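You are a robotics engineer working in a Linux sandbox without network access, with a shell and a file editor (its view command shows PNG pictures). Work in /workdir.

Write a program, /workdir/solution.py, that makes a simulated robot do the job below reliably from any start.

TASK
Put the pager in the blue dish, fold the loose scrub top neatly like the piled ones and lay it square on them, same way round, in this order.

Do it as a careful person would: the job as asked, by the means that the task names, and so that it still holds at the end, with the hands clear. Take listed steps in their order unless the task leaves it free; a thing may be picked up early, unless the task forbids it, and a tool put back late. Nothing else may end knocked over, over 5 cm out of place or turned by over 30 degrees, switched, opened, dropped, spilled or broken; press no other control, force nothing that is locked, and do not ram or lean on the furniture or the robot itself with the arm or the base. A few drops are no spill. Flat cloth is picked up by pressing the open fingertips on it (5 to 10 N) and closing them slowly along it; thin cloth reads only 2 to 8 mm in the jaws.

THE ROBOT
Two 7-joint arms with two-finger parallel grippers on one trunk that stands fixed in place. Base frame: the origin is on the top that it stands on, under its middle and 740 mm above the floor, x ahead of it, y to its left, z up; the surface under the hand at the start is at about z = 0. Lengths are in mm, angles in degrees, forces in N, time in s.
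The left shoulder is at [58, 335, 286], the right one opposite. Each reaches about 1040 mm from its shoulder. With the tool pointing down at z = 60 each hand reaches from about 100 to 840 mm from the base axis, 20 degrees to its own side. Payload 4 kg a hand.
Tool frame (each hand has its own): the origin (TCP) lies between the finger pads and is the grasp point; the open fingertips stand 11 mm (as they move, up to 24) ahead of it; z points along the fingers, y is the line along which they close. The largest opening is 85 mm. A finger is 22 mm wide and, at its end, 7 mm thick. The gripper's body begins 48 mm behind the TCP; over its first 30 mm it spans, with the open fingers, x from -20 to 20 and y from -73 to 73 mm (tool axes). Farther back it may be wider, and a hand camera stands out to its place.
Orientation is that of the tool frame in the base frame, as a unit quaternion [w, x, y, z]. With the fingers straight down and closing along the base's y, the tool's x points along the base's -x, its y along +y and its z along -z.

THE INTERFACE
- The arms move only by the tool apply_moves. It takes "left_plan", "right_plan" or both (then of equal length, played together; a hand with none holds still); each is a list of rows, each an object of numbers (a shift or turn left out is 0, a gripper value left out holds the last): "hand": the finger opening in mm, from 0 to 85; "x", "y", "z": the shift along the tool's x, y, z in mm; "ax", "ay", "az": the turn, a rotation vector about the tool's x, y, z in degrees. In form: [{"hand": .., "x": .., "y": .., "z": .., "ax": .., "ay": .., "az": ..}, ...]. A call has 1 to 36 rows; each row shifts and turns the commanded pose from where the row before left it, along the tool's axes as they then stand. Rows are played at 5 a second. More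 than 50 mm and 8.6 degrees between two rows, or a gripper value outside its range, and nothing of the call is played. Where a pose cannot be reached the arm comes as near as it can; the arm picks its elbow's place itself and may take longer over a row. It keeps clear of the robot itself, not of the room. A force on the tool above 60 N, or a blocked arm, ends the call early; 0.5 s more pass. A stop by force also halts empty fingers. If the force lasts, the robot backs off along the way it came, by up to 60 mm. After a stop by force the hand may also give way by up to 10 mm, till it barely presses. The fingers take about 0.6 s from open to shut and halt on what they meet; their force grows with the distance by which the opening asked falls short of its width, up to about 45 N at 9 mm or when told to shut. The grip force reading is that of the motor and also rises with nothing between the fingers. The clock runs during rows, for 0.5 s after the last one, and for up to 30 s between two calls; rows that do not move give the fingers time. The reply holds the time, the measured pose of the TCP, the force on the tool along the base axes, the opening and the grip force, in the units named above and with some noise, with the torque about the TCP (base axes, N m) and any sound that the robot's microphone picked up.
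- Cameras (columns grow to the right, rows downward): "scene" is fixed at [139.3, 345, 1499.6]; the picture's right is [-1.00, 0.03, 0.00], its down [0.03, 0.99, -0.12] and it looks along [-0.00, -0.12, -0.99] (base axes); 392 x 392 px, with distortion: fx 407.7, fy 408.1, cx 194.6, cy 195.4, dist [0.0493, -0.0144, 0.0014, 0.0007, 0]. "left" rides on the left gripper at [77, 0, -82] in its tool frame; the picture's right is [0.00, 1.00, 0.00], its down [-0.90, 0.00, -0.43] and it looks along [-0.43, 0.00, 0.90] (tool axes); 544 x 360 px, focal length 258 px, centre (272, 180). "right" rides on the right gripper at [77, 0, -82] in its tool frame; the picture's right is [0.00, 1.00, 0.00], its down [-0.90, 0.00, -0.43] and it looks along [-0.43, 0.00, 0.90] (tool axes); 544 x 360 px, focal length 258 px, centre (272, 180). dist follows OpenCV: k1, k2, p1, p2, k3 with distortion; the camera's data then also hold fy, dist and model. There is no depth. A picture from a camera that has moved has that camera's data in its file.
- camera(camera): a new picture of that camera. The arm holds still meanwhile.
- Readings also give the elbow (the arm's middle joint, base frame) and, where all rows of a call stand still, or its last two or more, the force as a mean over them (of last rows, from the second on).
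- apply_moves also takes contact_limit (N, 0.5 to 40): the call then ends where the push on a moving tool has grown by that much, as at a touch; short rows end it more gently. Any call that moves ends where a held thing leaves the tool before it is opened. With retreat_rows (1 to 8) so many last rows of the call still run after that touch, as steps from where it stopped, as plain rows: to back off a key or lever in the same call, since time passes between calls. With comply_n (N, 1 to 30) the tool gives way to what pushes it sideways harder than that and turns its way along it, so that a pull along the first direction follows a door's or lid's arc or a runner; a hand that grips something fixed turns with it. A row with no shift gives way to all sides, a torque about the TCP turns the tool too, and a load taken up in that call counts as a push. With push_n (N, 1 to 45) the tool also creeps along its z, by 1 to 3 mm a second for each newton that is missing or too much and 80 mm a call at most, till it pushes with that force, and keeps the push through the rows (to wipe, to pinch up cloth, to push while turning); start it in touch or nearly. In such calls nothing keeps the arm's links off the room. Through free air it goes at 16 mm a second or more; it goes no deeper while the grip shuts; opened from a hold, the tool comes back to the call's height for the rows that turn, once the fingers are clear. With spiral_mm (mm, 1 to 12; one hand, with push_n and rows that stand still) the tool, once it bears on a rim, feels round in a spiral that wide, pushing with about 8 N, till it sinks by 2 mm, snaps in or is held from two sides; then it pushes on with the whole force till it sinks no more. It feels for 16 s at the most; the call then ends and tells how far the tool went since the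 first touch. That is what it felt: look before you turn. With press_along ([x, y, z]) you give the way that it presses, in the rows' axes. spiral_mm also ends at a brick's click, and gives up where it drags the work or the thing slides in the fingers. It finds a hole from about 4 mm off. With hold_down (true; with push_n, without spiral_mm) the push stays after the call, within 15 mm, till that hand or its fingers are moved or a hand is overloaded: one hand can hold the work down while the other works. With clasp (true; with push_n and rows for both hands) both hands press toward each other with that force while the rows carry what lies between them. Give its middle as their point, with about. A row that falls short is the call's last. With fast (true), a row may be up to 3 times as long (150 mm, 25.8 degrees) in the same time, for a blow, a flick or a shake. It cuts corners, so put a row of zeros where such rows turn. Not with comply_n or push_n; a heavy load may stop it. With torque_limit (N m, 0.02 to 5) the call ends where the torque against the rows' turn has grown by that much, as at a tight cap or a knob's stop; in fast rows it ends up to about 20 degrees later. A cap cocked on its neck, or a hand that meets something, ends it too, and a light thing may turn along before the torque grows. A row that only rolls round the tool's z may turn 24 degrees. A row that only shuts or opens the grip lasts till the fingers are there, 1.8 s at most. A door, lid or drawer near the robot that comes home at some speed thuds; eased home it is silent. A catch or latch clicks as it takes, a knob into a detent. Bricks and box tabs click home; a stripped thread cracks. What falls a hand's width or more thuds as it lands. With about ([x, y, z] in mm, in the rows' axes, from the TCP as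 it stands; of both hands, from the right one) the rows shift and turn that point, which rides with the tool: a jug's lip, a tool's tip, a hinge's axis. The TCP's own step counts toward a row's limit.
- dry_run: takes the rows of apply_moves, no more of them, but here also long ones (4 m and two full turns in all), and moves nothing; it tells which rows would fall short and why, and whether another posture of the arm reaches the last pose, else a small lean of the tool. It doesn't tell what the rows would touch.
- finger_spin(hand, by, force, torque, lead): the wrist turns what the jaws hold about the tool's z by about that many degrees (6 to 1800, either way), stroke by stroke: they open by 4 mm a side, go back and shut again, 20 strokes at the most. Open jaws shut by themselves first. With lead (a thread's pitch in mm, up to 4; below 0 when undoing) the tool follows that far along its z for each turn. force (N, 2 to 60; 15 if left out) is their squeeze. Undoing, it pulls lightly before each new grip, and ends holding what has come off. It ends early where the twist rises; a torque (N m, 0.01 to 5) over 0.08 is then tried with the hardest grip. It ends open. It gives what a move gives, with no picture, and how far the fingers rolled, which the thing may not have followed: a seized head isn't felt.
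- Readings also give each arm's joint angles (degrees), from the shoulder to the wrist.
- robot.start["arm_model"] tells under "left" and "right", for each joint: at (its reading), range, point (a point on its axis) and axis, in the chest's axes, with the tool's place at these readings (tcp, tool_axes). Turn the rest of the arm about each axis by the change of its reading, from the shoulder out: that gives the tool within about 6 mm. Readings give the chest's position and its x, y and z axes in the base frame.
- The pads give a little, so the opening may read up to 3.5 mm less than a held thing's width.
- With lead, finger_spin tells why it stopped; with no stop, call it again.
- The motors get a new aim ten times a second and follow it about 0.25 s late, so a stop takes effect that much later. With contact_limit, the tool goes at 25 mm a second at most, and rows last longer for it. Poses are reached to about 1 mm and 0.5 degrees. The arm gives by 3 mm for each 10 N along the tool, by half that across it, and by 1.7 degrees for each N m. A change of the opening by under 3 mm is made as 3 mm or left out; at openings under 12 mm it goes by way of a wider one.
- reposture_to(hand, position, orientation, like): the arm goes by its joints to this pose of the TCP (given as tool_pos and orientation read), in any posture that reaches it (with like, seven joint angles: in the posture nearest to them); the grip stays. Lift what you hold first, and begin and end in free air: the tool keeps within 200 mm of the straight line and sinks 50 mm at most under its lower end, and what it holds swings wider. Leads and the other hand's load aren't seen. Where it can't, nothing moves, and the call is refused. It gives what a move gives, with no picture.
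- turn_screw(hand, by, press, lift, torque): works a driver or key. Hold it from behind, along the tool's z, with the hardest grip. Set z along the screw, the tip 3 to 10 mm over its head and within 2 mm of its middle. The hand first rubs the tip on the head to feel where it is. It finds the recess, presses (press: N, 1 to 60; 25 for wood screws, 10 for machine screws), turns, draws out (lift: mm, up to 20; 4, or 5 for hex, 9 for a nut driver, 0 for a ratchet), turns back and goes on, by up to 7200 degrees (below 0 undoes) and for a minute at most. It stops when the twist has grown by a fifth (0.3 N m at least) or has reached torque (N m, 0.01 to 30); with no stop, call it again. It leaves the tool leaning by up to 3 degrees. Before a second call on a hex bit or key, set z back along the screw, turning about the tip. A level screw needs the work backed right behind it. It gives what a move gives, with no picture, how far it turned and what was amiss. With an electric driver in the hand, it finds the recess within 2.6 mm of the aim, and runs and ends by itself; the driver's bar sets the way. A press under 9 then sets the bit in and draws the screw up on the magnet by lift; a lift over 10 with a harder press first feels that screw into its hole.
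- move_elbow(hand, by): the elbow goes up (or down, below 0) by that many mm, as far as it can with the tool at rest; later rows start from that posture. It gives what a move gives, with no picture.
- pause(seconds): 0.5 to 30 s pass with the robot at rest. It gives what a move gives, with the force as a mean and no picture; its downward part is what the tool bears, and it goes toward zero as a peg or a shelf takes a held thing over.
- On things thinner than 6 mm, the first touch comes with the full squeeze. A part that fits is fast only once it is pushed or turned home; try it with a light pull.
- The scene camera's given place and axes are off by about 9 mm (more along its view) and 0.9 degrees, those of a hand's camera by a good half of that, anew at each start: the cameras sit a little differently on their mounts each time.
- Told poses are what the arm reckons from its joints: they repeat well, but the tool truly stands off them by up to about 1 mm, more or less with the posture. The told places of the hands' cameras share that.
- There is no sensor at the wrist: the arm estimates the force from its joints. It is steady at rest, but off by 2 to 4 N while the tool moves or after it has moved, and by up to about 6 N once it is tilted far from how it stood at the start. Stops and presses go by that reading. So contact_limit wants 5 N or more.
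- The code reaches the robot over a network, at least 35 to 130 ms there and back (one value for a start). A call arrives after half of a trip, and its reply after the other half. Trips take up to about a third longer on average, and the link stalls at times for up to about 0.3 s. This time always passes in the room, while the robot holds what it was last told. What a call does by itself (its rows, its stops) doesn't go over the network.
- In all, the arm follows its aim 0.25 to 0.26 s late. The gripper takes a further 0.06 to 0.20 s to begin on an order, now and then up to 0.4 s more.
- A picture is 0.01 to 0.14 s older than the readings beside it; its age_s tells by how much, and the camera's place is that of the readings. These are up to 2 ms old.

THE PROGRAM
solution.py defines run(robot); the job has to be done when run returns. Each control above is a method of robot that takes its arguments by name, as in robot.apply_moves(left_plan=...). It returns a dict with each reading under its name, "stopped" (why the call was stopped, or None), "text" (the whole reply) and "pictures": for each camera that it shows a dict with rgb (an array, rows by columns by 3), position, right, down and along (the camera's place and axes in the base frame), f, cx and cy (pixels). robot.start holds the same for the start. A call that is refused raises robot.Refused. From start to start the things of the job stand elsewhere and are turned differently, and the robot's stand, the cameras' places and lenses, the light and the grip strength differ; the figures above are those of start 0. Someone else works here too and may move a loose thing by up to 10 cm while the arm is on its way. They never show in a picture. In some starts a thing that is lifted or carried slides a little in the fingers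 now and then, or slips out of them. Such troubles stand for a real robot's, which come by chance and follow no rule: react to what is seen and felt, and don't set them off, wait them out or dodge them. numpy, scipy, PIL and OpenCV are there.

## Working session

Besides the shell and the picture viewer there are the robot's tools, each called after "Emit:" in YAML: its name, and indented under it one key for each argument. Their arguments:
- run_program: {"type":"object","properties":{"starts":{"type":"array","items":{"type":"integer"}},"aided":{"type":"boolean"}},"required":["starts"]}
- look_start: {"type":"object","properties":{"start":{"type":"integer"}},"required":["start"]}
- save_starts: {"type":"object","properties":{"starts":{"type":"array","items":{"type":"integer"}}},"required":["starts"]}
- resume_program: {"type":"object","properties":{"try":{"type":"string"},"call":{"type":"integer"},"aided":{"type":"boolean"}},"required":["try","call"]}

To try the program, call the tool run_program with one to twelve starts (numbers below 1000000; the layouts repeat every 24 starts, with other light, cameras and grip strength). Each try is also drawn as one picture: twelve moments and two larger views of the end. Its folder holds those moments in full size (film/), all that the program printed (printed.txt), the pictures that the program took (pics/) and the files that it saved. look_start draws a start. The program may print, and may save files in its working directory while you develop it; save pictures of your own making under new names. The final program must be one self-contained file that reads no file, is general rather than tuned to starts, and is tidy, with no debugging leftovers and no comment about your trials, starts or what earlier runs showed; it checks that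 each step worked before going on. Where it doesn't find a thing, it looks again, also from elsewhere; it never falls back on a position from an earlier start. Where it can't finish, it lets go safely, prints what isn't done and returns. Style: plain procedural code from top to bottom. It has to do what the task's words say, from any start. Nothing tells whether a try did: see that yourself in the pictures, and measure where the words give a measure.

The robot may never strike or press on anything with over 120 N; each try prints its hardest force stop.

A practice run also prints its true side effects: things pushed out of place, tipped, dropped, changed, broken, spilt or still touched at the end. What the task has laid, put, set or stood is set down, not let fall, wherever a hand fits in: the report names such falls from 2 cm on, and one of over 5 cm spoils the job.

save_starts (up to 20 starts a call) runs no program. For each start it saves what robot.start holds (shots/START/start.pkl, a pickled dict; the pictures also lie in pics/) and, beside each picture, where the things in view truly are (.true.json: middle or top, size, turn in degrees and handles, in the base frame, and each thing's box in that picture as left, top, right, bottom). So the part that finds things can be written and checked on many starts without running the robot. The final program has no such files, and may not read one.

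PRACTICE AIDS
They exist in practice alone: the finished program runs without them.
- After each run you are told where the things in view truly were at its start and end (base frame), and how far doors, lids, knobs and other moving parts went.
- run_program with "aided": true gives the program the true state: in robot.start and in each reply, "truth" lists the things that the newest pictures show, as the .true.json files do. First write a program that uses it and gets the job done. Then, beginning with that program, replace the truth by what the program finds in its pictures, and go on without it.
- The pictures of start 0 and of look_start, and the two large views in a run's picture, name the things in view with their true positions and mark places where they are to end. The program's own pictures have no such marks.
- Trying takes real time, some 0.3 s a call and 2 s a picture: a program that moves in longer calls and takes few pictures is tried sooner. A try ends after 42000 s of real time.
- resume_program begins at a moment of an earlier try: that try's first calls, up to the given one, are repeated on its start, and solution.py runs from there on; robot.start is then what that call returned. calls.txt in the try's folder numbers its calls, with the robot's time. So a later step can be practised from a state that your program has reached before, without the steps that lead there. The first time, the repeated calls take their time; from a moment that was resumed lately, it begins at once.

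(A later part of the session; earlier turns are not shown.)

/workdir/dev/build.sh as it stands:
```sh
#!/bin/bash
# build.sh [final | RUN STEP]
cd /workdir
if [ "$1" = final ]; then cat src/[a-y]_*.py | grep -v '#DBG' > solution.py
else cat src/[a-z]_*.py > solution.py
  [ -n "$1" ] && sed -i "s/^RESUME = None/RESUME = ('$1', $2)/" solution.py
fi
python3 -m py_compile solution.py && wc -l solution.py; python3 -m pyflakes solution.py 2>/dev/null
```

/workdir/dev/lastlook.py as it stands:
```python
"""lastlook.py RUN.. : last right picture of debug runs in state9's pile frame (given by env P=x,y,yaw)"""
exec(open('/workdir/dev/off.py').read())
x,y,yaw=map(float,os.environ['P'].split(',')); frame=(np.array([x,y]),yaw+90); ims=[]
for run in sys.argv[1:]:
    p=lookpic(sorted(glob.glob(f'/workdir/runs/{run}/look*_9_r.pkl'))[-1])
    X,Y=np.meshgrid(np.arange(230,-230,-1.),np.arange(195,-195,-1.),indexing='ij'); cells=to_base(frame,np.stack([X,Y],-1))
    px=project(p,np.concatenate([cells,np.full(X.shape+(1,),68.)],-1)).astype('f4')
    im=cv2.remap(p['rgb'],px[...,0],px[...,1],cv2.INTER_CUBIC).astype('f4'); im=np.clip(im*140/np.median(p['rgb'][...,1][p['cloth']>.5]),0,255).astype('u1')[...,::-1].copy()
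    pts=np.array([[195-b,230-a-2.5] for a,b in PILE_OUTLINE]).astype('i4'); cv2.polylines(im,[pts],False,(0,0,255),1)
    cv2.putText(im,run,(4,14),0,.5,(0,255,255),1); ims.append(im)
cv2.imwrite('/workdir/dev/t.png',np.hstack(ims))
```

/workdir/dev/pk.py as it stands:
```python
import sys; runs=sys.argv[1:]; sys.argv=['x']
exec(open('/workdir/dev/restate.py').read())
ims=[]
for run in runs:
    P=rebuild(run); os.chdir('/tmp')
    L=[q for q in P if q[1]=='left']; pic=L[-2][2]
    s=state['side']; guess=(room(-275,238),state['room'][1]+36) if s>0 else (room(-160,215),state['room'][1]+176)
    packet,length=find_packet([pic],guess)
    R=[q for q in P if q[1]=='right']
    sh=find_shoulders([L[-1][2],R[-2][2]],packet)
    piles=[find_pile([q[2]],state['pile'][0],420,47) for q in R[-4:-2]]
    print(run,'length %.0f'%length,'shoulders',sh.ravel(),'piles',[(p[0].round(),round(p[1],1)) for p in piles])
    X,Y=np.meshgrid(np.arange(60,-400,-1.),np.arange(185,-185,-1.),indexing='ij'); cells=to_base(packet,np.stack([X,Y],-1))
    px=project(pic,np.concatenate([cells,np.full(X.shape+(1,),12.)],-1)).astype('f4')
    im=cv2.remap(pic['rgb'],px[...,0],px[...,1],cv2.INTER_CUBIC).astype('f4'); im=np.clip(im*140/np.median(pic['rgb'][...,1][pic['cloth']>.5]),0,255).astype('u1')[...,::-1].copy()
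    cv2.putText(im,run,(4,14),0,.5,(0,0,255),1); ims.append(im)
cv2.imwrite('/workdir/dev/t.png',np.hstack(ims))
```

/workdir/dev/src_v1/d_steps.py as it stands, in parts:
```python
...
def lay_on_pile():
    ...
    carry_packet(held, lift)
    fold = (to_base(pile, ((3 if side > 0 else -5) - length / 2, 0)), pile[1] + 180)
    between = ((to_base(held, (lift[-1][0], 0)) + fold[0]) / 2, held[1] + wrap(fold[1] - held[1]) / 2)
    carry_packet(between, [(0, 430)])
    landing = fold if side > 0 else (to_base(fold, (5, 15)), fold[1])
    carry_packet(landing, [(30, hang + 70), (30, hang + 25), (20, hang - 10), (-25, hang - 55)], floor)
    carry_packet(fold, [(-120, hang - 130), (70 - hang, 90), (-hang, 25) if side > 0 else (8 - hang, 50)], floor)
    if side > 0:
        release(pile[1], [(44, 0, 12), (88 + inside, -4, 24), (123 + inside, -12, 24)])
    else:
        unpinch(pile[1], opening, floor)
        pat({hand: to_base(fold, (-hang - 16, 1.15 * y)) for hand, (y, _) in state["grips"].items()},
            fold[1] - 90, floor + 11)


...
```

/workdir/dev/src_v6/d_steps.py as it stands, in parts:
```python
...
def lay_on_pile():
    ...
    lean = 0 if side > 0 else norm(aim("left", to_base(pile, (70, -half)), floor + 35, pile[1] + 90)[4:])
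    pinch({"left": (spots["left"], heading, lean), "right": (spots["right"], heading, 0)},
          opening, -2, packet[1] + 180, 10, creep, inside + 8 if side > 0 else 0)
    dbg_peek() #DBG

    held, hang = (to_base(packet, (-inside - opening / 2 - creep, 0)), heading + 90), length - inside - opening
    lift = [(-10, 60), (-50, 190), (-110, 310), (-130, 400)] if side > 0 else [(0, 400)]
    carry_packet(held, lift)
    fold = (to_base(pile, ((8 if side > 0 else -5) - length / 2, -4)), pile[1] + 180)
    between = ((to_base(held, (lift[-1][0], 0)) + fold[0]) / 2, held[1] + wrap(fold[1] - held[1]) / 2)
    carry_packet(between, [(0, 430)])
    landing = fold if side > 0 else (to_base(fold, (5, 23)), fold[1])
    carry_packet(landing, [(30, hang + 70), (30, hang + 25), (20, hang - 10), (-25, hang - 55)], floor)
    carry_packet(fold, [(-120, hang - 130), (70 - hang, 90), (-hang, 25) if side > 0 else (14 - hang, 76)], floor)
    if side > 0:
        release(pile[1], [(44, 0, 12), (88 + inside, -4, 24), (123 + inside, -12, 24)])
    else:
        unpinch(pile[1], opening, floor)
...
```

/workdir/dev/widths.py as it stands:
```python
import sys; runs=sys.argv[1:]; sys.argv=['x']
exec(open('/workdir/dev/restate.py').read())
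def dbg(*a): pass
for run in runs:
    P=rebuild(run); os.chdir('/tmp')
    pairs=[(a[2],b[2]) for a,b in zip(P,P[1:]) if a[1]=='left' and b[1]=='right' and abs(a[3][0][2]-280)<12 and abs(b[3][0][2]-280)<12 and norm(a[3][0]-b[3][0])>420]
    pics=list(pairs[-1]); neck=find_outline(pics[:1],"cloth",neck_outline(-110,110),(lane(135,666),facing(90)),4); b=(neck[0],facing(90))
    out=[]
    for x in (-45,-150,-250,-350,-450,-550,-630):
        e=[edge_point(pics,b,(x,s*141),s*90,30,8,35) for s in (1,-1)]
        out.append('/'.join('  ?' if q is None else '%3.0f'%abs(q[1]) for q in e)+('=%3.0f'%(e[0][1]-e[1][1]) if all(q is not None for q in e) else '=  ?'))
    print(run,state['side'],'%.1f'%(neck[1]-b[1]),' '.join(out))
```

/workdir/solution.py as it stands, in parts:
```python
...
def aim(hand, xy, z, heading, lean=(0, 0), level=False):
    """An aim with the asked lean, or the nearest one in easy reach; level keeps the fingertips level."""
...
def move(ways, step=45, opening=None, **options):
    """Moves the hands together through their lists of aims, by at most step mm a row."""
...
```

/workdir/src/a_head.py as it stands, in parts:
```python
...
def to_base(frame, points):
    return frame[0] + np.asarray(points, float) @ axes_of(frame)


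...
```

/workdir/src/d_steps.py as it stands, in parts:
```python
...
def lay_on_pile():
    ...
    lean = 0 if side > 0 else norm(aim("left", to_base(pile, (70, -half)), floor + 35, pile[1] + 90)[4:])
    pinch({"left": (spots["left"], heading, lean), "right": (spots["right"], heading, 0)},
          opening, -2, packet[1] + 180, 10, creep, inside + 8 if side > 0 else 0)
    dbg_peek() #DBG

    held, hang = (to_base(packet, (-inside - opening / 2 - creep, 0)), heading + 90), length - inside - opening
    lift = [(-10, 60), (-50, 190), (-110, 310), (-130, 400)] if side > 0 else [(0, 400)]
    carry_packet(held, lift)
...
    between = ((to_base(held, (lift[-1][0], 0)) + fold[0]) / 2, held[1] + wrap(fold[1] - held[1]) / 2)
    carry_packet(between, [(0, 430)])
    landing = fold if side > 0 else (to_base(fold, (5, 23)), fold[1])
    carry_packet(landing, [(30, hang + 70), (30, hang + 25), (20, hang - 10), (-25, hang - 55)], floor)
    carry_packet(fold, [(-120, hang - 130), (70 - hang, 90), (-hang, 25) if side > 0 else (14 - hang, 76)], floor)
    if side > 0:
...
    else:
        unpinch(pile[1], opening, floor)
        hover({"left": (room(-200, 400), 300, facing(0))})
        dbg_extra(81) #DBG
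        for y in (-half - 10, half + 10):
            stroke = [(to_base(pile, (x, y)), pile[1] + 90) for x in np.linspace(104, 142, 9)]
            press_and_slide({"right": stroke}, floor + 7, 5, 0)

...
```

Emit:
resume_program:
  try: "086_start326"
  call: 94
  aided: true

```text
start 326: the program ran to its end; ended at 228 s after 5 calls; force stops 0; side effects: none; picture: runs/104_start326/film.png
truly, at the start (base frame, mm): pager middle [136.0, -50.0, 10.0], turned 125.0 degrees; dish top [347.0, 670.0, 4.0], turned 58.0 degrees; teal scrub top middle [326.0, 270.0, 7.0], its own corners (two of the hem, then the upper outer ends) [[574.0, 408.0, 2.0], [377.0, -47.0, 2.0], [393.0, -36.0, 5.0], [277.0, 330.0, 9.0]], the middle of its top edge [511.0, 331.0, 6.0], 49% lying open; blue dish middle [347.0, 670.0, 13.0], turned 58.0 degrees; folded teal scrub top middle [337.0, -324.0, 49.0], turned 92.0 degrees; folded teal scrub top middle [328.0, -322.0, 29.0], turned 93.0 degrees; folded teal scrub top middle [322.0, -326.0, 9.0], turned 90.0 degrees
truly, at the end (base frame, mm): pager middle [349.0, 673.0, 14.0], turned -122.0 degrees; dish top [347.0, 671.0, 4.0], turned 58.0 degrees; teal scrub top middle [339.0, -318.0, 72.0], its own corners (two of the hem, then the upper outer ends) [[210.0, -388.0, 66.0], [200.0, -280.0, 74.0], [288.0, -366.0, 74.0], [296.0, -413.0, 69.0]], the middle of its top edge [177.0, -323.0, 61.0], 28% lying open; folded teal scrub top middle [337.0, -324.0, 49.0], turned 92.0 degrees; folded teal scrub top middle [328.0, -322.0, 29.0], turned 93.0 degrees; folded teal scrub top middle [322.0, -326.0, 9.0], turned 90.0 degrees
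The pager is in the dish and the folded top lies on the pile.
```

```bash
cd /workdir; cut -c1-200 runs/104_start326/log.txt | grep -E "CORN|stroke|SHORT"; P=337,-311,92.4 python3 dev/lastlook.py 097_start326 103_start326 104_start326
```

```text
  stroke t=216/317  |l [147, -226, 97] w35.9 F[1, 1, 1] j3=-20 |r [157, -429, 97] w35.9 F[1, 0, 0] j3=58
   CORNERS ((-161 125 67) (-138 -157 74) (169 -132 65) (167 119 55)) neck (159 -6) H ((129 59) (134 -48)) 0.28
```

View /workdir/dev/t.png

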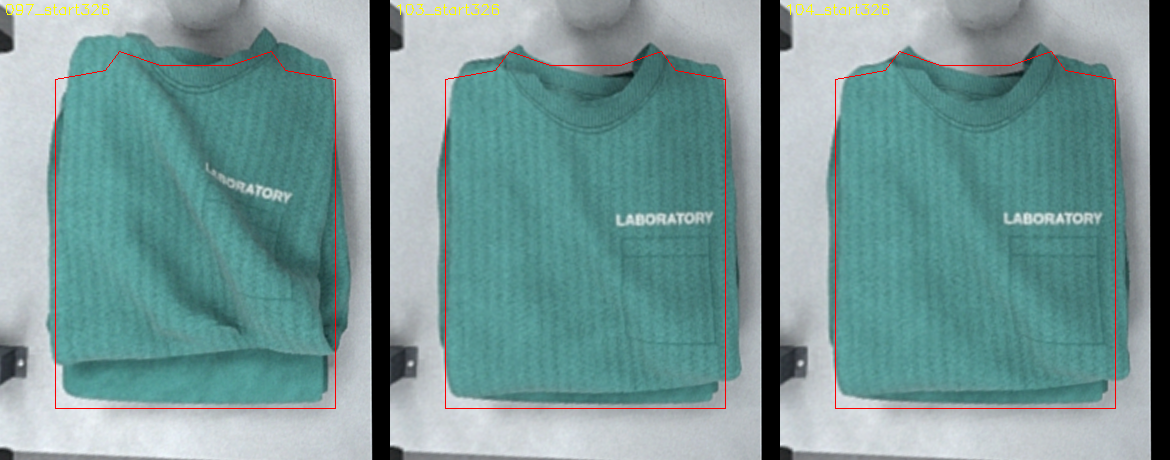

